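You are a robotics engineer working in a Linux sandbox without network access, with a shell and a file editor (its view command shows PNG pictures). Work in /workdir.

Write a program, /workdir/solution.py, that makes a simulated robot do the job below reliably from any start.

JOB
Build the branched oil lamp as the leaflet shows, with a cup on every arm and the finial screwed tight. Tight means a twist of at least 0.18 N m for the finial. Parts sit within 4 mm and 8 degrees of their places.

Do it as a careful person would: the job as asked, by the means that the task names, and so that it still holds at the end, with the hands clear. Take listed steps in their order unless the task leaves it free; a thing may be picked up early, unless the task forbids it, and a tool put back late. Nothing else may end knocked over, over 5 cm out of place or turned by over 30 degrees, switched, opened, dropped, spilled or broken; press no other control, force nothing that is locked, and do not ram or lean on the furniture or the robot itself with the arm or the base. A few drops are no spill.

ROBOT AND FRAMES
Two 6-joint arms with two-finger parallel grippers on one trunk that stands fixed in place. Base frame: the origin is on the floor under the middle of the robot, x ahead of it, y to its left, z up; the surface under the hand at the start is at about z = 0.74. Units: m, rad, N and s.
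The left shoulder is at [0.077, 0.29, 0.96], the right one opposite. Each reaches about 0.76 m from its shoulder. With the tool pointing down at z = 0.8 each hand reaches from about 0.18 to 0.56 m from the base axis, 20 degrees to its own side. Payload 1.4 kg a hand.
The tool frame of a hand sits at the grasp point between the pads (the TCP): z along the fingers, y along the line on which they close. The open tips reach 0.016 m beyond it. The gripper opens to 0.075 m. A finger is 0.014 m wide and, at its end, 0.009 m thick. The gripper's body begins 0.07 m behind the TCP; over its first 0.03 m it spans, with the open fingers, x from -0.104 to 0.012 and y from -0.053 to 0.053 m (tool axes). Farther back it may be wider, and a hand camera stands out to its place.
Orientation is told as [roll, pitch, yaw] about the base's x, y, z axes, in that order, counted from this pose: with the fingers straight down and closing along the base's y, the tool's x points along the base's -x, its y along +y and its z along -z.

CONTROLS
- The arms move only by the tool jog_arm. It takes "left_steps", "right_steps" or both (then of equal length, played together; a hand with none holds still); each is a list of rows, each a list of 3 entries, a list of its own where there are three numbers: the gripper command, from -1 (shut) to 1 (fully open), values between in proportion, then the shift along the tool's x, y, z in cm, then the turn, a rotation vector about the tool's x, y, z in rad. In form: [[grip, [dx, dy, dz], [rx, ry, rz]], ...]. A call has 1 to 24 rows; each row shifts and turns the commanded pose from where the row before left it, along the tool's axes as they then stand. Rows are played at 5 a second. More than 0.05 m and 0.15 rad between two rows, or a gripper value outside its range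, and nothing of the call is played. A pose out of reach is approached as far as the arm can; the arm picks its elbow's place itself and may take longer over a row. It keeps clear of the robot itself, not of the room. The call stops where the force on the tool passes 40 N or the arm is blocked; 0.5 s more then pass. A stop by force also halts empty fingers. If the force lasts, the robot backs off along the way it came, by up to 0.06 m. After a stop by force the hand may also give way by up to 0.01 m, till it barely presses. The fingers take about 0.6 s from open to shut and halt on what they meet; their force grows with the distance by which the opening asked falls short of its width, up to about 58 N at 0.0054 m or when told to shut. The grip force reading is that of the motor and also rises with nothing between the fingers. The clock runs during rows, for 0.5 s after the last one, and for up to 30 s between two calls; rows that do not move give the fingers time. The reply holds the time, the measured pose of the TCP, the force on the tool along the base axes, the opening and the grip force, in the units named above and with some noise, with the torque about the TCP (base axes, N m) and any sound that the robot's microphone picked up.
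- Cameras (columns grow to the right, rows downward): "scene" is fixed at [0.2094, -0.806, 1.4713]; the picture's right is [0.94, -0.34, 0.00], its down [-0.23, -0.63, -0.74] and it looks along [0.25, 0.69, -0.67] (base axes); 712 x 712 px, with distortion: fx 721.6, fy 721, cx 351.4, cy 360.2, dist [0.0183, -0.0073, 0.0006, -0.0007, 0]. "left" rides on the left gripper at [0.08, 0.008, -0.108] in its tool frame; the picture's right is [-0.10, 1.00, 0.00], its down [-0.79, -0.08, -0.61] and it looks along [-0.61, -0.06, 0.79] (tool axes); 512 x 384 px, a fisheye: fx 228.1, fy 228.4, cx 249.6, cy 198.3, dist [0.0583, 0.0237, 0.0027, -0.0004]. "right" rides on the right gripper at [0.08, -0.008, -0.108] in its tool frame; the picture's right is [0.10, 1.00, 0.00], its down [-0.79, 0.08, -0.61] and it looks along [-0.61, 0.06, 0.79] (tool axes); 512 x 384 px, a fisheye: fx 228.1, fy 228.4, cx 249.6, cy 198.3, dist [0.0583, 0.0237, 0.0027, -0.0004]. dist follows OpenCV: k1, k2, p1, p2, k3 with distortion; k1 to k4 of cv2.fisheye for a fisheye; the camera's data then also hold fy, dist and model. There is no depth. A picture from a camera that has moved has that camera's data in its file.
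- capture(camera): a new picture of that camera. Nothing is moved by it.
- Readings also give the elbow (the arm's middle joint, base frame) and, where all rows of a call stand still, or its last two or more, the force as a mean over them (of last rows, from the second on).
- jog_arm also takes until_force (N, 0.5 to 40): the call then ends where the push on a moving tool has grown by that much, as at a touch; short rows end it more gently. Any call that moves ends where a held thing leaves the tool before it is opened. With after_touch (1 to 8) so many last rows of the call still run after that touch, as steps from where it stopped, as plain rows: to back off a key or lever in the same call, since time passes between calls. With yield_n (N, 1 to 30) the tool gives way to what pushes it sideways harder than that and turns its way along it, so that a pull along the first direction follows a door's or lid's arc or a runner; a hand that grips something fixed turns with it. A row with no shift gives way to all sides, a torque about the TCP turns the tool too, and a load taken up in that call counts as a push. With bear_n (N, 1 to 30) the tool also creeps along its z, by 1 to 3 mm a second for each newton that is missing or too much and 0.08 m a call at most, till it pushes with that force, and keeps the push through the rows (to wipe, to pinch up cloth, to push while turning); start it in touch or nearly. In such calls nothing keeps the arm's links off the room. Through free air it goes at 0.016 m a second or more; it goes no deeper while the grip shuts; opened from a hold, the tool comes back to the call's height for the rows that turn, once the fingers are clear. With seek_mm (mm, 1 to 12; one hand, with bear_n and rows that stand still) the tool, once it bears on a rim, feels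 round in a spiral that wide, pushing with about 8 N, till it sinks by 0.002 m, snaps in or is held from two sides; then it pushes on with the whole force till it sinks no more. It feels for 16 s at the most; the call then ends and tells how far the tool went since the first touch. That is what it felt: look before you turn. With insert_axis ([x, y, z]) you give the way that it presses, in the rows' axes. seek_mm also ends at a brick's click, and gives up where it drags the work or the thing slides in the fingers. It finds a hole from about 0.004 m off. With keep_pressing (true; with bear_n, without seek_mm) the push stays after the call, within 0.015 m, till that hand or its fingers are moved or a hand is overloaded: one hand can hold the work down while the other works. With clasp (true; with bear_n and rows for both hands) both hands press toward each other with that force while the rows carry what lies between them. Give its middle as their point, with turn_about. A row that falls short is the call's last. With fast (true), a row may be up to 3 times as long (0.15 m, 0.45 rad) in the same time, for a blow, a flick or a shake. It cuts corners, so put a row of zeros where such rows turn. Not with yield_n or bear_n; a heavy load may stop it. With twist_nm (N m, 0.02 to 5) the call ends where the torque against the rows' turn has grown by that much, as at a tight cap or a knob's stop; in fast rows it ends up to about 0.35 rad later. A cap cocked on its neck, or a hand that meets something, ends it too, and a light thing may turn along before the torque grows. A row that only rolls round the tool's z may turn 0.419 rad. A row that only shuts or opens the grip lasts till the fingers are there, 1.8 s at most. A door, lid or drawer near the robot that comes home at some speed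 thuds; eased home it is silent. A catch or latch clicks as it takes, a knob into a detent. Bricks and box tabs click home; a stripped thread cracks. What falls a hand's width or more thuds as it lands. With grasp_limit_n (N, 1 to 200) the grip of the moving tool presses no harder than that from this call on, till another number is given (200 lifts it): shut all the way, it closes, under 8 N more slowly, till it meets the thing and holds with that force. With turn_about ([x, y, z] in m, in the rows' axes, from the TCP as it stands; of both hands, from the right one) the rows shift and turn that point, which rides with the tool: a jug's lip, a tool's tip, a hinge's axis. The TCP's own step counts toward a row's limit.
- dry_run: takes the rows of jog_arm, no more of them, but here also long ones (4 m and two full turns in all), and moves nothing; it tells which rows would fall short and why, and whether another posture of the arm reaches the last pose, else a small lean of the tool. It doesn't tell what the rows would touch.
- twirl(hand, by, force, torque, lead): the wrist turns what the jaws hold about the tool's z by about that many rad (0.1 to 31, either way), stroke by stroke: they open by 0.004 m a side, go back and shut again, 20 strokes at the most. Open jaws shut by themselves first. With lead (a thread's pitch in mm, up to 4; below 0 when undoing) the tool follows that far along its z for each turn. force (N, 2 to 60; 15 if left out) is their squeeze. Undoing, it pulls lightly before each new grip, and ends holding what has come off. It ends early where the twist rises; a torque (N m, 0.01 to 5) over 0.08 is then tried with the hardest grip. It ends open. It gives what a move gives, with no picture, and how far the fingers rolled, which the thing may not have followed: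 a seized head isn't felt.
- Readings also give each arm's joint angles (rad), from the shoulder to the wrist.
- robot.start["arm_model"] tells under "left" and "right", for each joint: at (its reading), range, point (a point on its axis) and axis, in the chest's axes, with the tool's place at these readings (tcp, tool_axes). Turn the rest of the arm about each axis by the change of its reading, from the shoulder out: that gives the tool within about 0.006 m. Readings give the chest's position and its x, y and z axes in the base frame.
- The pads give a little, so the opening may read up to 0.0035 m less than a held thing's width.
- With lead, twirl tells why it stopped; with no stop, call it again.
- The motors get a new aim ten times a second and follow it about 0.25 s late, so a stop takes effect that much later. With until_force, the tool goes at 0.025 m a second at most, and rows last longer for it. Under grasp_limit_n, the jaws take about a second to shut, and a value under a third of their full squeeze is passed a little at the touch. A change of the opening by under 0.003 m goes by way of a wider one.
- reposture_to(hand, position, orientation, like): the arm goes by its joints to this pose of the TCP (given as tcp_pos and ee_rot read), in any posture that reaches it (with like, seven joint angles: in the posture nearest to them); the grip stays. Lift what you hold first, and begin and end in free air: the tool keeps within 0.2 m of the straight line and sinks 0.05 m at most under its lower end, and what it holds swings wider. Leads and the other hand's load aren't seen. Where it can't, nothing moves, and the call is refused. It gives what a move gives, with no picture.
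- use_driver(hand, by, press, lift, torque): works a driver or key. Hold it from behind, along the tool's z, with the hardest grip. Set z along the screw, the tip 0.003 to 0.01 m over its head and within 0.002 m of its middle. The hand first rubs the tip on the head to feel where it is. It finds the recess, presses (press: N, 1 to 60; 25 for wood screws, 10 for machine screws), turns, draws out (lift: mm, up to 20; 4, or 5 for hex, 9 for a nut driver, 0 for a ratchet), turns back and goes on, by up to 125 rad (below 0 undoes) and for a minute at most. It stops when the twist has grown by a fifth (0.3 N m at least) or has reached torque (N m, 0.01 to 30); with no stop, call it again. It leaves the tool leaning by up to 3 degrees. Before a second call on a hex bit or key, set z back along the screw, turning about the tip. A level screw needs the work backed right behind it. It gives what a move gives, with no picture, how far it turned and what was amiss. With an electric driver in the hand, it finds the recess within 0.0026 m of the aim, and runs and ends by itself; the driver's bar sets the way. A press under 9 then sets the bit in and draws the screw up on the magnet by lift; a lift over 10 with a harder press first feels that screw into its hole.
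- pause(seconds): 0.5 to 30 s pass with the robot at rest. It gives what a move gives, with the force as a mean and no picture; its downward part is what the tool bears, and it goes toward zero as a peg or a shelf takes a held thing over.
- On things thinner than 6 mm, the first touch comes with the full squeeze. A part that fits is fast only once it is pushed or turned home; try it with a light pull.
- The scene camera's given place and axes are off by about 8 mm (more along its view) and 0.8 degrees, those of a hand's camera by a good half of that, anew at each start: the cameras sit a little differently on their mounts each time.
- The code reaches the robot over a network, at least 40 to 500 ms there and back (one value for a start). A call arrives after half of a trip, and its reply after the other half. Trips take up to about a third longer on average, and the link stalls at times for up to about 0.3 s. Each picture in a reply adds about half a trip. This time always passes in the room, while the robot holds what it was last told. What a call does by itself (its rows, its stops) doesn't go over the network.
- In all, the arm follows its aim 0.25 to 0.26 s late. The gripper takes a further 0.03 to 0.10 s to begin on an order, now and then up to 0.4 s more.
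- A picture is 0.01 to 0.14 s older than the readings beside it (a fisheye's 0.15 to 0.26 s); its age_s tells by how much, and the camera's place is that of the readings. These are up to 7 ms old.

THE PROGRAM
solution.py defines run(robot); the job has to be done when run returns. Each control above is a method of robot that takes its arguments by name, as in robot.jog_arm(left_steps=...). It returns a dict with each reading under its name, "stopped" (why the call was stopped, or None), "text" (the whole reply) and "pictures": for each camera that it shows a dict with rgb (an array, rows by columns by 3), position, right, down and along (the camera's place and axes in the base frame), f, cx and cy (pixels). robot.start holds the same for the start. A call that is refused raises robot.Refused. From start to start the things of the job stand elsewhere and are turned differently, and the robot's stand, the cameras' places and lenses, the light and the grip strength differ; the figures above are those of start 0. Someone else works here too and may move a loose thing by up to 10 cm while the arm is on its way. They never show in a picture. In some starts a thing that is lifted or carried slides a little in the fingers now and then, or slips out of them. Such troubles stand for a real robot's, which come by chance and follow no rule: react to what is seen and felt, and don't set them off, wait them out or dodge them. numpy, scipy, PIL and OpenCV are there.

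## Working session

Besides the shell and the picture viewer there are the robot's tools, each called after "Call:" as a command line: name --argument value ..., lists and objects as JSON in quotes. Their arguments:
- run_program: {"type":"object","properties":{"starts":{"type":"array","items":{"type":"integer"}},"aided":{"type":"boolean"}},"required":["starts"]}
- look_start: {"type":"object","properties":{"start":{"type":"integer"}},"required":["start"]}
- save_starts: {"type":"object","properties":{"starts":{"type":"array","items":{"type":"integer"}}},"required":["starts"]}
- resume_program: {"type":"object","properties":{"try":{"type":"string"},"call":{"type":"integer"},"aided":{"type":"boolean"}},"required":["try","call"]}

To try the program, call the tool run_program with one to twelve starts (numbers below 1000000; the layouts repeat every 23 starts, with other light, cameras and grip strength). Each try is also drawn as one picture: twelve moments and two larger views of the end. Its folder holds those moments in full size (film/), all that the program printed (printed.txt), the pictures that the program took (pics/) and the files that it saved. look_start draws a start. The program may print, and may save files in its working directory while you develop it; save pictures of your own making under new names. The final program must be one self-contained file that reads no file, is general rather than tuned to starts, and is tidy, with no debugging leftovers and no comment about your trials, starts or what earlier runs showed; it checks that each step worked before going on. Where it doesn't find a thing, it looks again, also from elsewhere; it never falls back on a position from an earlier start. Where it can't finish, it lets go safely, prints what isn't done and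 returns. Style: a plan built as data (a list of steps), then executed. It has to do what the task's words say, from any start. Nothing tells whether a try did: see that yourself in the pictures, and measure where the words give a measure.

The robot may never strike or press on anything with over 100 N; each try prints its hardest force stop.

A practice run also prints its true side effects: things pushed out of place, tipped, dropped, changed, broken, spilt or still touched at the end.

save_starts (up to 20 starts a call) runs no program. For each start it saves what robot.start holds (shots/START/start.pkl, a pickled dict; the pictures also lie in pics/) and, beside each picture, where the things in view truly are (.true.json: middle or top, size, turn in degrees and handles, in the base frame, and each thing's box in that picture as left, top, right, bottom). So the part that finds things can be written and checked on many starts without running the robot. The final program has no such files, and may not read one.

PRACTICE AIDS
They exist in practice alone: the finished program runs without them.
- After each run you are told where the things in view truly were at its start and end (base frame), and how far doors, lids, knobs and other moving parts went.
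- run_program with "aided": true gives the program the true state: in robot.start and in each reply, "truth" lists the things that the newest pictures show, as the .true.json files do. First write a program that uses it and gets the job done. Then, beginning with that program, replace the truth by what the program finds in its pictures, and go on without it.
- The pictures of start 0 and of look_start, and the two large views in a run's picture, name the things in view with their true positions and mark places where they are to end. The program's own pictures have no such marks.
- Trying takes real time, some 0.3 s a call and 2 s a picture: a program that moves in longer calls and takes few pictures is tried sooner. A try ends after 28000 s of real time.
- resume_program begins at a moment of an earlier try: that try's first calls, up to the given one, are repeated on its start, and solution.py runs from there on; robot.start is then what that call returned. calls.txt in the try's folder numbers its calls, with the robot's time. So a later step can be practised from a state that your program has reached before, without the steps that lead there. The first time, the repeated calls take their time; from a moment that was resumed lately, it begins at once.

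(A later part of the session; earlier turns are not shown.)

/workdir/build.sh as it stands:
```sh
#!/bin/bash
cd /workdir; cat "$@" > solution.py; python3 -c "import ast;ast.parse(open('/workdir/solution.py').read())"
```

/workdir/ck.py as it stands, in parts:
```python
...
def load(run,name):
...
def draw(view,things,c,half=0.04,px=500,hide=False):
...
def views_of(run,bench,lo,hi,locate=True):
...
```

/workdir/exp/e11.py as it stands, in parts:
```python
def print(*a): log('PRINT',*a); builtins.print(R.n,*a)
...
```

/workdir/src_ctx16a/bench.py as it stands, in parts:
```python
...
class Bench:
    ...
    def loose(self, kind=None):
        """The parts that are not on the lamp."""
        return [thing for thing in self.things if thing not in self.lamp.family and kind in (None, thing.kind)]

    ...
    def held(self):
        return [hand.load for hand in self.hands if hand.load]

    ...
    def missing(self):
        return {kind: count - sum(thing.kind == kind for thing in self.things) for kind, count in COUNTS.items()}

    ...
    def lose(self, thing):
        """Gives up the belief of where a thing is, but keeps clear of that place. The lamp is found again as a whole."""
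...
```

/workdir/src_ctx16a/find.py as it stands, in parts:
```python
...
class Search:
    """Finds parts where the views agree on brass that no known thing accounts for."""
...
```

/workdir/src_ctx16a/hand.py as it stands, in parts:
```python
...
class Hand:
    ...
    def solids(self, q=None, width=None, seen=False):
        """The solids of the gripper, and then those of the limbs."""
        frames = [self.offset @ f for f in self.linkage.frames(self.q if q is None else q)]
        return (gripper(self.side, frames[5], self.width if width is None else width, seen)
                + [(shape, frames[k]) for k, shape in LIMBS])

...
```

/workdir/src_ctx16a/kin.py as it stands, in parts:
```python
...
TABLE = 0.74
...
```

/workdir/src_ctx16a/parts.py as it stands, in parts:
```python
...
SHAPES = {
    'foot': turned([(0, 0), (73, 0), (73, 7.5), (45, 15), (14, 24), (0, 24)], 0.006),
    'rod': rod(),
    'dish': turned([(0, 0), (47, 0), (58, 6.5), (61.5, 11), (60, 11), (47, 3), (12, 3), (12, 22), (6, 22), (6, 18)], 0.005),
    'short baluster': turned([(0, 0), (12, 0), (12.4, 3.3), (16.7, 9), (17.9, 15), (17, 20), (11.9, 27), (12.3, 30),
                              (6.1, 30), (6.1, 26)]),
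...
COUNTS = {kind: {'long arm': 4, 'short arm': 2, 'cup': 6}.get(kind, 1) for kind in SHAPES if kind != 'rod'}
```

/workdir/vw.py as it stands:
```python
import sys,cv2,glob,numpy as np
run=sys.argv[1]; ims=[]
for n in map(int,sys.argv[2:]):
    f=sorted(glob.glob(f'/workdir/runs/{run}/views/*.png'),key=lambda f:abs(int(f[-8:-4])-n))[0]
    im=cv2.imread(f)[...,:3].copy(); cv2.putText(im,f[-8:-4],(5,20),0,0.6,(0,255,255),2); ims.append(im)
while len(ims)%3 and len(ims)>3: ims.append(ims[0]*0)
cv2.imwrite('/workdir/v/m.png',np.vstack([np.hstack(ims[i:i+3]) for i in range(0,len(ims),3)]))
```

```bash
cd /workdir; cat u18.py; export OMP_NUM_THREADS=1; python3 u18.py 029_start100 534-552 | cut -c1-220; python3 u18.py 029_start99 538-549| cut -c1-220; python3 vw.py 029_start100 536 539 544 549 555 557; sed -n 1,60p src/kin.py
```

```text
exec(open('/workdir/dev.py').read())
run,*ranges=sys.argv[1:]
M=pickle.load(open(f'runs/{run}/moves.pkl','rb'))
np.set_printoptions(precision=1,suppress=True,linewidth=200)
print('limits',np.degrees(Q_LOW),np.degrees(Q_HIGH))
for m in M:
    if any(int(r.split('-')[0])<=m['n']<=int(r.split('-')[-1]) for r in ranges):
        T=forward(m['side'],m['q']); 
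        print(m['n'],m['side'][0],'q',np.degrees(m['q']),'c-q',np.degrees(m['c']-m['q']),'tcp',T[:3,3]*1e3,'keep %.1f'%(KEEP_OUT.room(gripper(m['side'],T[None],0.02),0.2,-0.1)[0]*1e3),m['stop'] or '')
limits [-148.   -87.9    2.   -87.9    2.  -118. ] [173.  118.  175.   87.9 178.  118. ]
535 r q [ 17.7 -13.9 152.4 -15.6  61.9 -24.5] c-q [ 0.3 -0.2 -0.5  3.2 -3.9 -0.2] tcp [ 360.  -138.8  914.8] keep 59.5 
538 l q [ 50.1  15.7 132.3  -8.7 100.6  97.6] c-q [ 0.   0.5  0.3 -0.6  0.4  0. ] tcp [330.5 -42.6 855.4] keep 42.6 
540 r q [ 20.1 -10.8 157.5 -27.3  67.2 -19.1] c-q [ 0.2 -0.2  0.   3.5 -4.  -0.2] tcp [ 359.1 -135.8  896.7] keep 53.1 
541 r q [ 20.9 -16.  155.4 -16.   64.1 -19.2] c-q [-0.4 -0.6 -1.3  0.7 -1.1 -0.3] tcp [ 338.6 -129.8  905.2] keep 46.4 
543 r q [   7.7   19.7  126.8   29.9   89.3 -104.7] c-q [-0.3 -0.2 -1.1  1.2  0.3 -0.4] tcp [ 383.2 -297.2  797.9] keep 92.3 
545 r q [   7.6   23.7  127.8   25.2   89.2 -104.5] c-q [-0.3 -0.4 -0.9  1.   0.1 -0.4] tcp [ 382.6 -297.7  775. ] keep 91.9 
546 r q [   7.4   23.5  127.3   25.7   89.2 -104.7] c-q [-0.4 -0.4 -1.   1.4  0.1 -0.5] tcp [ 385.7 -298.2  777.7] keep 94.1 
547 r q [   7.3   25.1  127.4   24.6   89.1 -104.7] c-q [-0.4 -0.1 -0.5  0.6  0.1 -0.7] tcp [ 384.  -299.1  769.2] keep 93.2 
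548 r q [   7.4   25.1  127.5   24.7   89.1 -104.6] c-q [-0.4 -0.1 -0.8  1.5 -0.  -0.5] tcp [ 383.5 -298.4  769.3] keep 92.9 
549 r q [   7.4   25.2  127.3   24.9   89.2 -104.7] c-q [-0.5 -0.2 -0.7  1.2 -0.  -0.4] tcp [ 383.  -298.3  769. ] keep 92.6 
550 r q [   7.7   18.6  124.8   34.2   89.1 -104.4] c-q [-0.2 -1.1 -1.1  1.6  0.  -0.2] tcp [ 382.3 -296.8  809. ] keep 94.4 
552 l q [-49.9 -10.2  99.5  65.4  90.5   0.1] c-q [-0.2 -0.1  0.2 -0.1 -0.6 -0.3] tcp [ 239.5  515.4 1046.7] keep 125.1 
limits [-148.   -87.9    2.   -87.9    2.  -118. ] [173.  118.  175.   87.9 178.  118. ]
539 r q [ 27.4 -10.6 154.4 -16.2  72.7  -9.7] c-q [-1.2 -0.4 -0.2 -1.3  3.9 -0.4] tcp [ 328.7 -113.2  879.9] keep 33.6 
542 l q [ 43.   24.7 141.6 -56.6  88.6  58.3] c-q [ 0.1  0.3 -0.2  0.1 -0.   0.2] tcp [371.3 -47.1 873.7] keep 35.3 
544 r q [ 27.3  -5.  158.3 -29.4  72.   -9.5] c-q [-1.3  0.   0.1  0.4  4.5 -0.3] tcp [ 333.9 -108.8  864.5] keep 31.5 
545 r q [ 25.9 -10.5 155.8 -20.1  76.2  -9.9] c-q [-0.1 -0.8 -0.4 -0.1  0.4 -0.1] tcp [ 342.4 -127.1  880.1] keep 33.3 
546 r q [ 26.3 -11.1 155.7 -19.2  76.9  -9.6] c-q [-0.3 -0.2 -0.1 -0.5 -0.5 -0.2] tcp [ 341.  -127.   881.3] keep 31.4 
549 l q [ 37.5  33.1 137.  -64.9  72.3  91.2] c-q [-0.3  0.7 -0.7  0.1 -0.4  0.2] tcp [382.3 -64.  893.8] keep 61.4 


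# ---------------------------------------------------------------- poses

EX, EY, EZ = np.eye(3)
DOWN = np.diag([-1.0, 1.0, -1.0])        # tool axes with the fingers straight down
TABLE = 0.74


def unit(v):
    v = np.asarray(v, float)
    return v / np.linalg.norm(v, axis=-1, keepdims=True)


def wrap(a):
    return (a + np.pi) % (2 * np.pi) - np.pi


def rot(v):
    """Rotation matrix of a rotation vector."""
    return cv2.Rodrigues(np.asarray(v, float).reshape(3, 1))[0]


def rotvec(R):
    return Rotation.from_matrix(R).as_rotvec()


def spin(axis, angle):
    """Rotation(s) about the x, y or z axis (0, 1, 2); angle may be an array."""
    angle = np.asarray(angle, float)
    c, s = np.cos(angle), np.sin(angle)
    R = np.zeros(angle.shape + (3, 3))
    i, j = (axis + 1) % 3, (axis + 2) % 3
    R[..., axis, axis] = 1
    R[..., i, i] = R[..., j, j] = c
    R[..., j, i], R[..., i, j] = s, -s
    return R


def swing(a, b):
    """The least rotation that takes the direction a to b."""
    axis = np.cross(a, b)
    if np.linalg.norm(axis) < 1e-6:
        axis = np.cross(a, np.eye(3)[np.abs(a).argmin()])
    return rot(unit(axis) * np.arccos(np.clip(unit(a) @ unit(b), -1, 1)))


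def pose(R=None, p=(0, 0, 0)):
    R = np.eye(3) if R is None else np.asarray(R, float)
    p = np.asarray(p, float)
    T = np.zeros(np.broadcast_shapes(R.shape[:-2], p.shape[:-1]) + (4, 4))
    T[..., :3, :3], T[..., :3, 3], T[..., 3, 3] = R, p, 1
    return T


def shift(x=0.0, y=0.0, z=0.0):
    return pose(p=(x, y, z))


def inv(T):
```

View /workdir/v/m.png

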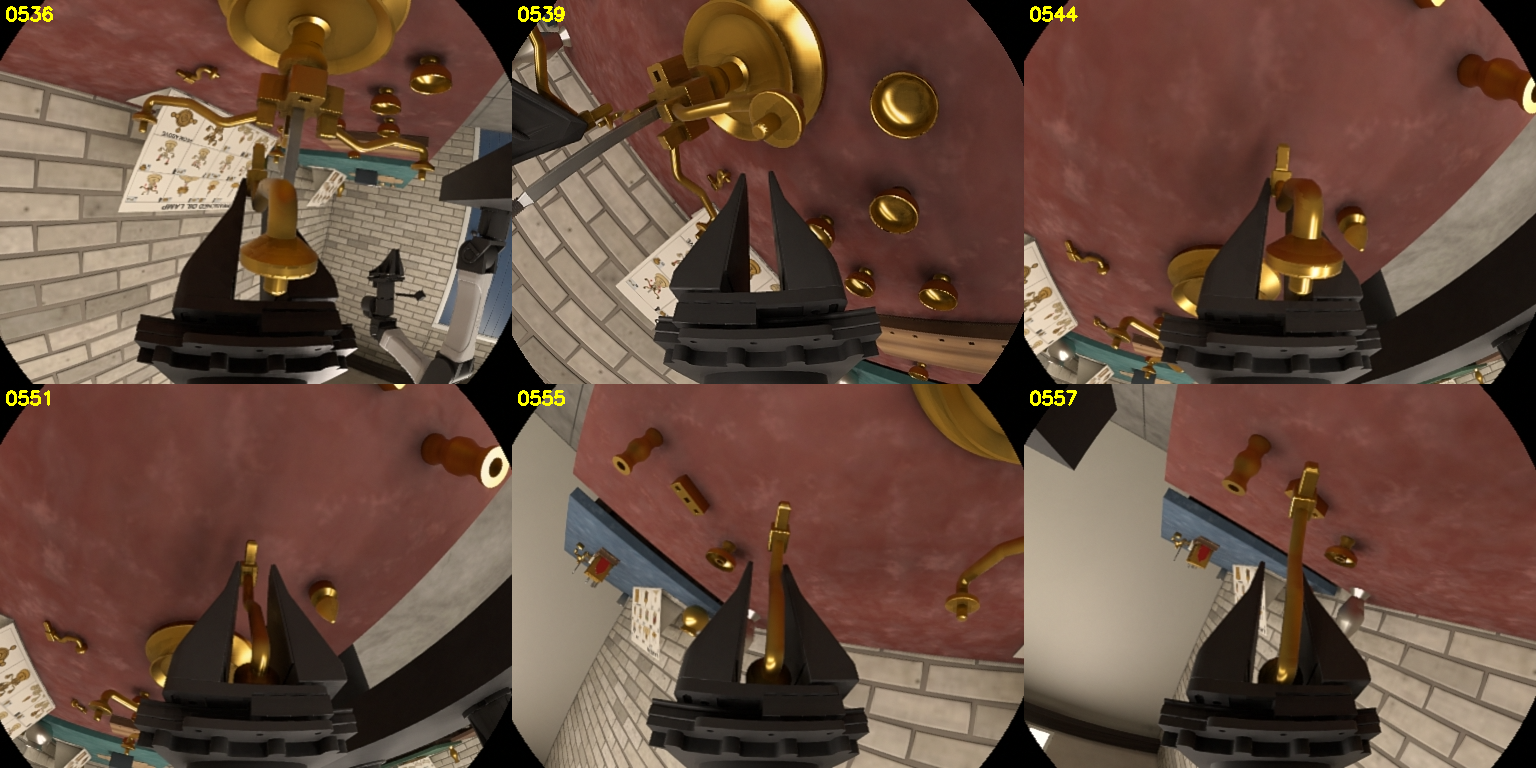

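```bash
cd /workdir; grep -n "def rests" -B1 -A22 src/shape.py; grep -n "def probes" -B1 -A12 src/shape.py; cat > u32.py <<'EOF'
exec(open('/workdir/ck.py').read())
run,ck,lo,hi=sys.argv[1:5]
b=load(run,ck)[0]; 
for t in b.held(): b.lose(t)
kind=sys.argv[5]
for t in b.loose(kind)*(COUNTS[kind]==1): b.lose(t)
V=views_of(run,b,int(lo),int(hi)); spot=np.array([*map(float,sys.argv[6:8]),TABLE])
builtins.print([v.n for v in V],b.missing()[kind],[np.degrees(np.arccos(-d[2])).round() for d in SHAPES[kind].rests])
_f=Search.fitted; ALL=[]
def fitted(s,k,at):
    t=_f(s,k,at); ALL.append(t); builtins.print('  fit',k,'tilt %.0f -> %.0f'%(np.degrees(np.arccos(np.clip(at[2,2],-1,1))),np.degrees(np.arccos(np.clip(t.at[2,2],-1,1)))),t.at[:3,2].round(2),(t.middle*1e3).round(),'l %.2f'%t.likeness); return t
Search.fitted=fitted
t0=time.process_time()
reach=np.array([0.19,0.19,1.0]); F=Search(V,b.solids(),b.clutter).run(np.maximum(spot-reach,b.LOW),np.minimum(spot+reach,b.HIGH),b.missing())
builtins.print('cpu %.1f'%(time.process_time()-t0),[(f.kind,round(f.likeness,2),f.at[:3,2].round(2)) for f in F])
cv2.imwrite('/workdir/v/m.png',np.hstack([draw(v,[f.solid for f in F[:1]],(F or ALL)[0].middle,0.035,300) for v in V[:5]])[...,::-1])
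EOF
export OMP_NUM_THREADS=1; python3 u32.py 029_start110 197 198 209 "short baluster" 0.347 -0.302
```

```text
67-    @cached_property
68:    def rests(self):
69-        """The directions, in its own axes, that point down when the shape lies on a flat ground."""
70-        planes, centre = ConvexHull(self.skin).equations, self.skin.mean(0)
71-        height = -(planes[:, :3] @ centre + planes[:, 3])
72-        under = centre + height[:, None] * planes[:, :3]
73-        order = np.argsort(height)
74-        normals = planes[order[(under[order] @ planes[:, :3].T + planes[:, 3]).max(1) < 0.0003], :3]
75-        return normals[~np.triu(normals @ normals.T > 0.95, 1).any(0)]
76-
77-    def tidied(self):
78-        """The shape without the edges and skin that lie inside it."""
79-        outward = self.edges[:, 0] + 0.0003 * unit(self.edges[:, 2] + self.edges[:, 3])
80-        return Shape(self.solids, self.skin[self.depth(self.skin) > -0.001], self.edges[self.depth(outward) > 0])
81-
82-
83-def hull_planes(corners):
84-    planes = ConvexHull(corners).equations
85-    planes = planes[np.unique(planes.round(5) + 0.0, axis=0, return_index=True)[1]]
86-    return planes[np.arange(Shape.FACES) % len(planes)]
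87-
88-
89-def edge_samples(a, b, first, second):
90-    s = steps(np.linalg.norm(b - a), 0.002)[:, None]
60-    @cached_property
61:    def probes(self):
62-        """Points just inside the skin, and points a little way outside it."""
63-        cloud = self.middle + np.random.default_rng(0).uniform(-1, 1, (30000, 3)) * (np.ptp(self.skin, axis=0) / 2 + 0.008)
64-        depth = self.depth(cloud)
65-        return [scattered(cloud[(depth > a) & (depth < b)], 64) for a, b in ((-0.003, -0.0015), (0.0045, 0.007))]
66-
67-    @cached_property
68-    def rests(self):
69-        """The directions, in its own axes, that point down when the shape lies on a flat ground."""
70-        planes, centre = ConvexHull(self.skin).equations, self.skin.mean(0)
71-        height = -(planes[:, :3] @ centre + planes[:, 3])
72-        under = centre + height[:, None] * planes[:, :3]
73-        order = np.argsort(height)
[201, 203, 205, 207, 209] 1 [np.float64(180.0), np.float64(0.0), np.float64(115.0), np.float64(115.0), np.float64(115.0), np.float64(115.0), np.float64(115.0), np.float64(115.0), np.float64(115.0), np.float64(79.0)]
  fit short baluster tilt 0 -> 0 [-0.  0.  1.] [ 363. -273.  755.] l 0.51
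  fit short baluster tilt 0 -> 0 [-0.  0.  1.] [ 362. -273.  755.] l 0.52
  fit short baluster tilt 17 -> 0 [-0.  0.  1.] [ 363. -273.  755.] l 0.52
  fit short baluster tilt 0 -> 0 [-0.  0.  1.] [ 362. -273.  755.] l 0.53
  fit short baluster tilt 15 -> 0 [-0. -0.  1.] [ 363. -272.  755.] l 0.47
  fit short baluster tilt 0 -> 0 [-0.  0.  1.] [ 362. -273.  755.] l 0.53
cpu 0.8 [('short baluster', np.float64(0.53), array([-0.,  0.,  1.]))]
```

View /workdir/v/m.png

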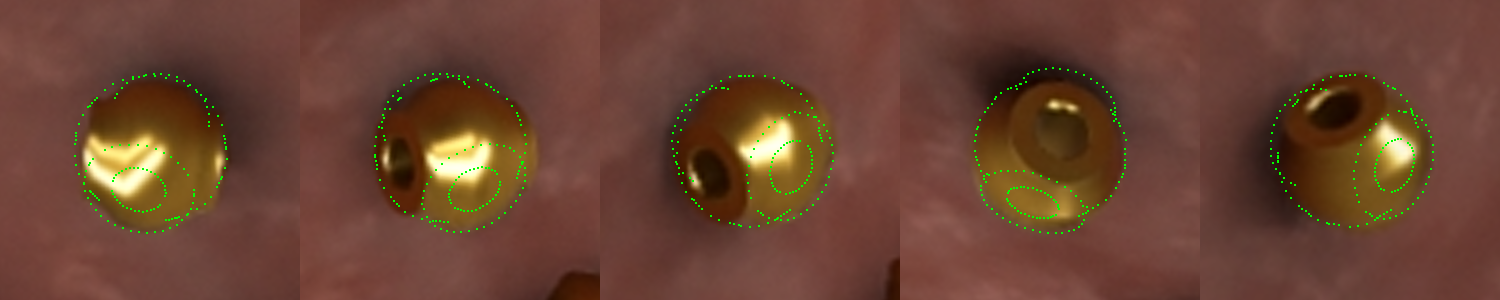

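```bash
cd /workdir && ls && wc -l src/*.py && diff -rq src src_ctx16a; cat edit.py; cat mk.sh
```

```text
build.sh
ck.py
crops.py
dev.py
dim.py
ds
e1.py
edit.py
exp
final.sh
fits.py
held.py
lg.py
lg.sh
mk.sh
mkbench.py
mkds.py
mock.py
mockall.sh
mont.py
ms.sh
ov.py
ovs.py
p16.py
p17.py
picks.py
pics
replay.py
runs
s10.py
s11.py
s12.py
s13.py
s14.py
s15.py
s7.py
s8.py
s9.py
sdbg.py
shots
solution.py
src
src_ctx10
src_ctx11
src_ctx12
src_ctx14
src_ctx16a
src_ctx4
src_ctx7
src_ctx8
start0
study1.py
study2.py
study3.py
study4.py
study5.py
study6.py
t1.py
t10.py
t11.py
t12.py
t13.py
t14.py
t15.py
t16.py
t17.py
t18.py
t19.py
t2.py
t20.py
t21.py
t22.py
t23.py
t24.py
t3.py
t4.py
t5.py
t6.py
t7.py
t8.py
t9.py
tdet.py
u1.py
u10.py
u11.py
u12.py
u13.py
u14.py
u15.py
u16.py
u17.py
u18.py
u19.py
u2.py
u20.py
u21.py
u22.py
u23.py
u24.py
u25.py
u26.py
u27.py
u28.py
u29.py
u3.py
u30.py
u31.py
u32.py
u4.py
u5.py
u6.py
u7.py
u8.py
u9.py
v
vw.py
w1.py
why.py
   229 src/bench.py
    82 src/body.py
   140 src/cam.py
    96 src/eyes.py
   354 src/find.py
   145 src/fit.py
   112 src/grasp.py
   228 src/hand.py
    12 src/head.py
   201 src/job.py
   146 src/kin.py
    59 src/parts.py
   387 src/plan.py
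   166 src/shape.py
   430 src/skills.py
   219 src/table.py
  3006 total
def sub(path,old,new,count=1):
    s=open(path).read(); assert old in s,(path,old[:60]); open(path,'w').write(s.replace(old,new,count))
def block(path,start,end,new):
    s=open(path).read(); i=s.index(start); j=s.index(end,i+1) if end else len(s); open(path,'w').write(s[:i]+new+s[j:])
#!/bin/bash
cd /workdir; f=""; for m in ${MODS:-head kin cam table shape fit body hand parts find eyes grasp bench plan skills job}; do f="$f src/$m.py"; done; ./build.sh $f "$@"
```

```bash
cd /workdir && cat src/skills.py
```

```text
# ---------------------------------------------------------------- taking and putting

LIGHT, FIRM, HARDEST = 12, 30, 200  # grip forces
LIFT = 13                           # how much of the lamp's weight a hand takes, within its payload


@contextmanager
def retreating(retreat):
    """Gets a hand out of a tight place before a trouble is passed on."""
    try:
        yield
    except Trouble:
        retreat()
        raise


def in_hand(hand, thing, place):
    """Makes a thing the hand's own. Between the pads it may slide and swing; it rolls only in a loose hold."""
    degrees = (1, 4, 1) if hand.hold.firm else (8, 6, 8) if thing.kind in HUBS else (2, 5, 2)
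    thing.put(hand, place, spread((2, 0.7, 2), degrees, inv(hand.tool) @ place))


def still_there(bench, thing, views):
    """Fits a thing that is about to be taken to new pictures; tells whether they show it. Of the lamp, the rod will do."""
    there = bench.confirm(thing, views) or bench.brass_at(thing, views)[0] > 0.45
    return thing is bench.lamp and borne_out(bench.refit(thing.family[:2], views, True)[thing.guests[0]]) > 0.45 or there


def reach_for(bench, hand, thing, grasp):
    """Brings the open fingers round a thing, by what the hand's camera shows."""
    passed = thing.host is hand.other
    hand.grip(grasp.opening)
    bench.go(hand, drawn_back(thing.place @ grasp.start, STANDOFF))
    with retreating(lambda: hand.glide(drawn_back(thing.place @ grasp.start, STANDOFF))):
        for back in (0.02, 0.0):
            views = [bench.eyes.look(hand)] + [hand.other.view] * passed
            bench.check_rack(views[0])
            gone = [] if passed else bench.gone(views[0])
            if thing not in gone and not still_there(bench, thing, views):
                gone.append(thing)
            for lost in gone * (not passed):
                bench.lose(lost)
            if gone:
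                raise Trouble(f'the {gone[0].kind} is not where it was')
            hand.settle(drawn_back(thing.place @ grasp.start, back), 0.002 if back else 0.0012)


def take_hold(hand, thing, grasp, force=FIRM):
    place = thing.place @ grasp.start @ inv(grasp.tools)
    place = moved(place, -apply(inv(hand.tool) @ place, grasp.pinch)[1] * hand.tool[:3, 1])
    hand.grip(0.0, grasp_limit_n=force)
    log('  width %.1f of %.1f' % (hand.width * 1e3, grasp.width * 1e3))
    if not -0.005 < hand.width - grasp.width < 0.003:
        hand.grip(grasp.opening)
        hand.glide(drawn_back(hand.tool, STANDOFF))
        raise Trouble(f'the fingers did not close on the {thing.kind} as they should')
    hand.hold = grasp
    in_hand(hand, thing, place)


def see_hold(bench, hand, others=()):
    """Finds how a part sits in the fingers; tells whether the pictures show it there."""
    thing = hand.load
    if hand.width < 0.003:
        raise Slip(thing)
    hand.sure = bench.confirm(thing, [bench.eyes.look(hand), *others])
    return hand.sure


def check_hold(bench, hand, others=()):
    if not see_hold(bench, hand, others):
        raise Trouble(f'the {hand.load.kind} does not sit in the fingers as it should')


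def pick(bench, hand, thing, grasp):
    reach_for(bench, hand, thing, grasp)
    take_hold(hand, thing, grasp)
    hand.glide(moved(hand.tool, 0.04 * EZ))
    check_hold(bench, hand)


def let_go(hand, place, host=None):
    """Eases a part's weight on to the table or its host, opens the fingers and draws them back."""
    hand.contact = hand.weight * EZ
    with suppress(Slip):
        hand.glide(hand.tool)
        hand.grip(hand.hold.width + SLACK)
    hand.contact, hand.bias, hand.opening = np.zeros(3), np.zeros(6), hand.hold.width + SLACK
    if host:
        hand.load.put(host, place, looseness(hand.load.kind))
    else:
        hand.load.lay(place)
    hand.glide(drawn_back(hand.tool, 0.045))


def put_down(bench, hand, place, lean):
    """Sets a part down on the table, and finds where it has come to rest."""
    thing = hand.load
    bench.go(hand, moved(place, 0.03 * EZ) @ hand.grasp)
    seen = see_hold(bench, hand)
    bench.check_rack(hand.view)
    if seen:
        hand.settle(moved(place, 0.006 * EZ) @ hand.grasp, 0.002)
    hand.glide(moved(place, -0.002 * EZ) @ hand.grasp, 0.004)
    let_go(hand, lain(thing, place, lean))
    if not hand.sure or bench.confirm(thing, [bench.eyes.look(hand)]) < 0.8:
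        bench.lose(thing)
        bench.find_missing()


def drag(hand, start, end):
    """Slides the held lamp from one place on the table to another, with most of its weight in the hand."""
    way = (end - start)[:3, 3]
    hand.contact = (hand.weight - LIFT) * (EZ - 0.5 * way / max(np.linalg.norm(way), 0.01))
    hand.follow([between(start, end, s) @ hand.grasp for s in np.linspace(0, 1, 3 + pieces(np.linalg.norm(way), 0.01))])
    log('  slid', untwist(inv(end @ hand.grasp) @ hand.tool) * U, hand.force, hand.width)


def feel_yaw(hand, place, grasp):
    """Turns the place of the lamp as its square rod is turned, by the rod's widths from three bearings."""
    bearings, widths, yaws = [], [], np.radians(np.arange(-45, 45, 0.5))
    for turn in (-0.25, 0.25, 0.0):
        hand.grip(0.02)
        hand.glide(place @ pose(spin(2, turn)) @ grasp, shake=True)
        hand.grip(0.0, grasp_limit_n=LIGHT)
        x, y = (inv(place) @ hand.tool)[:2, 1]
        bearings, widths = bearings + [np.arctan2(y, x)], widths + [hand.width]
    off = yaws[:, None] - bearings
    misses = widths - 0.008 * (np.abs(np.cos(off)) + np.abs(np.sin(off)))
    best = (misses.var(1) + 0.3 * misses.mean(1) ** 2).argmin()
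    log('  felt', np.array(bearings), np.array(widths) * 1e3, np.degrees(yaws[best]), misses[best] * 1e3)
    return place @ pose(spin(2, yaws[best]))


def slide(bench, hand, grasp, goal):
    """Slides the lamp over the table by its rod. It turns only while it slides, so a long turn takes some swaying."""
    def standing():
        place = foot.place
        return pose(swing(place[:3, 2], EZ) @ place[:3, :3], np.r_[apply(place, grasp.pinch)[:2], TABLE])

    foot = bench.lamp
    reach_for(bench, hand, foot, grasp)
    take_hold(hand, foot, grasp, HARDEST)
    start = standing()
    distance, turn = gap(start, goal)
    sways = [(-1) ** k * SWAY for k in range(int(np.ceil((turn / 5 - distance) / 0.04)))]
    corners = np.array([start[:3, 3]] + [goal[:3, 3] + sway for sway in sways + [0]])
    along = np.r_[0, np.cumsum(np.linalg.norm(np.diff(corners, axis=0), axis=1) + 0.001)]
    for corner, share in zip(corners[1:], along[1:] / along[-1]):
        drag(hand, standing(), pose(between(start, goal, share)[:3, :3], corner))
    for _ in range(2):
        if gap(standing(), goal)[0] > 0.01:
            drag(hand, standing(), goal)
    place, hand.contact = standing(), hand.weight * EZ
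    hand.glide(hand.tool)
    let_go(hand, feel_yaw(hand, place, inv(place) @ hand.tool) if hand.width > 0.0083 else place)
    bench.yaw_known = True
    bench.align_lamp()


def hand_over(bench, giver, take, place):
    taker, thing = giver.other, giver.load
    bench.go(giver, place @ giver.grasp)
    check_hold(bench, giver)
    reach_for(bench, taker, thing, take)
    take_hold(taker, thing, take)
    giver.grip(giver.hold.width + SLACK)
    giver.glide(drawn_back(giver.tool, 0.05))
    check_hold(bench, taker, [bench.eyes.look(giver)])
    bench.park(giver)


# ---------------------------------------------------------------- mounting

GAP = 0.003                         # how far above its host a part is lined up
TAPS = 0.0007 * np.sqrt(np.arange(18))[:, None] * spin(2, 2.4 * np.arange(18))[:, :, 0]       # where to try, round the aim


def watch_seat(bench, way, view):
    """A low picture of a seat by the free hand, from out of the way.

    It looks across the line of sight of another picture; the finial, though, shows only between the fingers."""
    def liking(toward):
        return -2.5 * (toward @ sight) ** 2 - 4 * (toward[:, 2] - 0.3) ** 2

    sight = way.hand.tool[:3, 1] if way.kind == 'finial' else unit((view.at[:3, 3] - way.mouth) * (1, 1, 0))
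    return bench.watch(way.hand.other, way.mouth, liking, 0.12, 0.035, Obstacles((way.path(), 0.004)))


def line_up(bench, way, watchers):
    """Brings a held part just over its seat, by pictures that show both; gives the hands that now watch the seat."""
    hand, thing = way.hand, way.hand.load
    host = bench.mounted('bowl')[0] if way.kind == 'finial' else way.hosts         # the bowl hides most of the rod
    views = [bench.eyes.glance(each) for each in [hand] + watchers]
    views += watch_seat(bench, way, views[-1])
    things = [thing, host] + [host.host] * (host.kind in (*HUBS, 'bowl'))
    for doubtful in (thing, host, None):
        seen = bench.refit(things, views, True, way.mouth)
        if min(borne_out(seen[thing]), borne_out(seen[host])) > 0.45:
            break
        if doubtful and borne_out(seen[doubtful]) <= 0.45:
            bench.confirm(doubtful, views)
    log('  off', untwist(inv(way.hosts.place @ way.seats) @ thing.place) * U - [0, 0, lead(way.kind) * 1000, 0, 0, 0])
    if borne_out(seen[thing]) < 0.35:
        hand.sure = False
        raise Trouble(f'the {thing.kind} does not sit in the fingers as it should')
    if borne_out(seen[host]) < 0.25:
        bench.lose(bench.lamp)
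        raise Trouble(f'the {host.kind} is not where it was')
    hand.settle(way.aim(lead(way.kind) + (hover(way.kind) if way.kind == 'finial' else GAP)), 0.001)
    return [hand.other] * (len(views) > 1)


def tap(way, aside, depth=0.006):
    """Sets a part down on its host, a little beside its aim; tells how far it got below the host's top."""
    top = lead(way.kind)
    way.hand.follow([moved(way.aim(top + height), aside) for height in np.r_[GAP, GAP, -np.arange(0, depth + 0.001, 0.003)]])
    log('  tap', aside[:2] * 1e3, (way.hand.tool - way.aim(top))[:3, 3] * 1e3)
    return top - way.height


def enter(way):
    """Taps a part on its host, here and there about its aim, till it goes in; tells whether it did."""
    return any(tap(way, aside) > 0.003 for aside in TAPS)


def caught(hand):
    """Whether the thread holds the finial against a light pull."""
    tool = hand.tool
    hand.glide(moved(tool, 0.008 * EZ), 0.003)
    log('  pulled', (hand.tool - tool)[:3, 3] * 1e3)
    return (hand.tool - tool)[2, 3] < 0.0015


def find_thread(way):
    """Taps the finial on the rod till it drops on to the thread. The drop is small, so the rod's top is felt first."""
    hand, depths = way.hand, []
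    for side in (-0.006, 0.006) * 2:
        if caught(hand):
            return True
        depths.append(tap(way, side * hand.tool[:3, 1], 0.009))
        if side > 0:
            hand.load.at = hand.load.at @ shift(z=min(depths[-2:]))
    return any(caught(hand) or tap(way, 1.4 * aside, 0.009) > 0.0012 for aside in TAPS) or caught(hand)


def sink(way, height):
    """Lowers a part to a height over its seat, bit by bit, wiggling it where it sticks; tells whether it got there."""
    for _ in range(12):
        goal = max(height, way.height - 0.02)
        way.hand.glide(way.aim(goal), 0.005, shake=goal == height)
        if way.height > goal + 0.007:
            turns = [pose(spin(2, yaw)) for yaw in (0.1, 0.2, 0.1, 0, -0.1, -0.2, -0.1, 0)]
            way.hand.follow([way.aim(goal + 0.005, turn) for turn in turns], True)
            log('  wiggled', (way.height - goal) * 1e3)
        if goal == height or way.height > goal + 0.012:
            break
    return way.height < height + 0.007


def lift_off(way, height):
    """Lifts a part off its seat, stretch by stretch; tells whether it came."""
    for _ in range(12):
        way.hand.glide(way.aim(min(way.height + 0.025, height)), 0.006)
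        if way.height > height - 0.004:
            return True
    return False


def plug(bench, way, watchers):
    """Pushes an arm's peg down its socket, or a cup down its pin; tells whether the pictures show it there."""
    sink(way, -0.003)
    bench.refit([way.hand.load, way.hosts], [bench.eyes.glance(each) for each in [way.hand] + watchers], True, way.mouth)
    log('  plugged', untwist(inv(way.hosts.place @ way.seats) @ way.hand.load.place) * U)
    return way.height < 0.003


def thread(bench, way, watchers):
    """Lowers a part down the rod; tells whether it went."""
    hand, thing = way.hand, way.hand.load
    if way.pivot:
        if not sink(way, way.turning):
            return False
        place, grasp = thing.place, hand.hold.as_held(hand)
        hand.grip(0.0, grasp_limit_n=LIGHT)
        hand.follow([place @ grasp.pivoted(s * way.pivot).tools for s in np.linspace(0, 1, 12)])
        hand.grip(0.0, grasp_limit_n=FIRM)
        in_hand(hand, thing, place)
        bench.confirm(thing, [bench.eyes.glance(hand)])
    return sink(way, way.drop - 0.001) or bool(way.pivot)


class Strokes:
    """The strokes by which a hand turns the finial down its thread."""
    PITCH, TRAVEL = 0.00125 / (2 * np.pi), 0.0065       # how far it sinks for each rad, and in all
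    SNUG, TIGHT = 0.15, 0.35                            # twists, as they are read: the joints' friction is in them

    def __init__(self, hand):
        self.hand, self.home, self.axis, self.turned = hand, hand.tool, hand.load.place[:3, 3], 0.0

    def aim(self, angle, lift=0.0):
        """The tool's pose at some angle into a stroke."""
        sunk = min(self.PITCH * (self.turned + angle), self.TRAVEL)
        return moved(shift(*self.axis) @ pose(spin(2, -angle)) @ shift(*-self.axis) @ self.home, (lift - sunk) * EZ)

    @property
    def angle(self):
        return -untwist(self.hand.tool @ inv(self.home))[5]

    @property
    def twist(self):
        return min(self.hand.torque[2], -self.hand.torque @ self.hand.reading[:3, 2])

    def turn(self):
        """Makes a stroke; tells whether the finial has come to bear. A free stroke shows where the thread's axis lies."""
        hand, start = self.hand, self.hand.tool
        with suppress(Slip):
            stop = hand.follow([self.aim(angle) for angle in np.linspace(self.angle, STROKE, 21)[1:]], twist_nm=self.SNUG)
            log('  stroke %.1f %.2f' % (self.turned, self.angle), stop, 'off', (hand.tool - self.aim(self.angle))[:3, 3] * 1e3, 'F', hand.force, 'T', hand.torque, '%.2f w %.1f' % (self.twist, hand.width * 1e3))
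            if not stop and self.twist < self.SNUG:
                stroke = (hand.tool @ inv(start))[:2, :2]
                self.axis[:2] = np.linalg.solve(np.eye(2) - stroke, hand.tool[:2, 3] - stroke @ start[:2, 3])
                return False
        return True

    def regrip(self, force):
        """Goes back with open fingers, for the next stroke."""
        hand, angle = self.hand, self.angle
        with suppress(Slip):
            hand.glide(hand.tool, shake=True)
            hand.grip(0.042)
        hand.opening = 0.042
        hand.follow([self.aim(back, 0.004) for back in np.linspace(angle, 0, 2 + pieces(abs(angle), 0.12))])
        self.turned += angle
        with suppress(Trouble):
            hand.settle(self.aim(0), 0.0015)
        hand.grip(0.0, grasp_limit_n=force)
        log('  regrip', force, 'off', (hand.tool - self.aim(0))[:3, 3] * 1e3, 'w %.1f' % (hand.width * 1e3))
        if hand.width < 0.012:
            raise Slip(hand.load)

    def tighten(self):
        """Makes a stroke by small steps, till the twist has twice been read as tight; tells whether it has."""
        twists = [0.0]
        with suppress(Slip):
            for angle in np.arange(0.05, STROKE, 0.05):
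                self.hand.follow([self.aim(angle)])
                twists.append(self.twist)
                log('  tighten %.3f %.3f' % (angle, self.angle), 'off', (self.hand.tool - self.aim(self.angle))[:3, 3] * 1e3, 'F', self.hand.force, 'T', self.hand.torque, '%.2f w %.1f' % (self.twist, self.hand.width * 1e3))
                if min(twists[-2:]) > self.TIGHT:
                    return True
        return False


def screw(bench, way, watchers=()):
    """Starts the finial on its thread and turns it till it is tight; tells whether the thread took it."""
    hand = way.hand
    hand.contact = (hand.weight + 3) * EZ
    hand.glide(hand.tool, shake=True)
    strokes = Strokes(hand)
    snug, hand.contact = strokes.turn(), hand.weight * EZ
    hand.glide(hand.tool, shake=True)
    if not caught(hand):
        hand.contact = np.zeros(3)
        return False
    for _ in range(24):
        strokes.regrip(HARDEST if snug else FIRM)
        bench.tight = snug and strokes.tighten()
        if bench.tight:
            break
        snug = strokes.twist > strokes.SNUG if snug else strokes.turn()
    return True


def sits(bench, thing, views, slack):
    """Whether the pictures show a part on its seat. It can't lie deeper than that: there the host's place is at fault."""
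    if not views or bench.confirm(thing, views) < 0.6:
        return False
    off = inv(thing.seat) @ thing.at
    log('  sits', untwist(off) * U)
    return (np.linalg.norm(off[:2, 3]) < 0.0035 + slack and -0.006 < off[2, 3] < 0.003 + slack
            and off[2, 2] > np.cos(0.12 + 30 * slack))


def check_seat(bench, thing, views, slack=0.0):
    """Makes sure that a part is on its seat, with a closer look if these pictures leave a doubt."""
    if not sits(bench, thing, views, slack):
        thing.at, views = thing.seat, bench.look_round(thing.middle, (-0.8, 0.0, 0.8), 0.5, 0.12, 0.04)
        bench.refit([thing.host], views)
        if not sits(bench, thing, views, slack):
            host = thing.host
            bench.lose(thing)
            raise Trouble(f'the {thing.kind} does not sit on the {host.kind}')


def insert(bench, way):
    """Gets a held part from over its seat on to it, in several tries; gives the hands that watch."""
    begin, finish = (find_thread, screw) if way.kind == 'finial' else (enter, thread if way.kind in HEIGHTS else plug)
    watchers = line_up(bench, way, [])
    for _ in range(4):
        watchers = line_up(bench, way, watchers)
        if begin(way) and finish(bench, way, watchers):
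            return watchers
        if not lift_off(way, lead(way.kind) + GAP):
            return watchers
    raise Trouble(f'the {way.kind} does not go on the {way.hosts.kind}')


def release(bench, way, watchers=()):
    """Lets a mounted part go, and checks that it sits right."""
    thing = way.hand.load
    log('  end', untwist(inv(way.hosts.place @ way.seats) @ thing.place) * U)
    thing.seat = way.seats
    let_go(way.hand, way.hosts.place @ thing.seat, way.hosts)
    check_seat(bench, thing, [bench.eyes.glance(each) for each in (way.hand, *watchers)])


def seat(bench, way):
    """Mounts the part that a hand holds. One that can't be lifted off again is let go where it is."""
    above, watchers = lead(way.kind) + hover(way.kind), []
    bench.go(way.hand, way.aim(above))
    check_hold(bench, way.hand)
    try:
        watchers = insert(bench, way)
    except Trouble as trouble:
        if not isinstance(trouble, Slip) and lift_off(way, above):
            raise
    release(bench, way, watchers)
```

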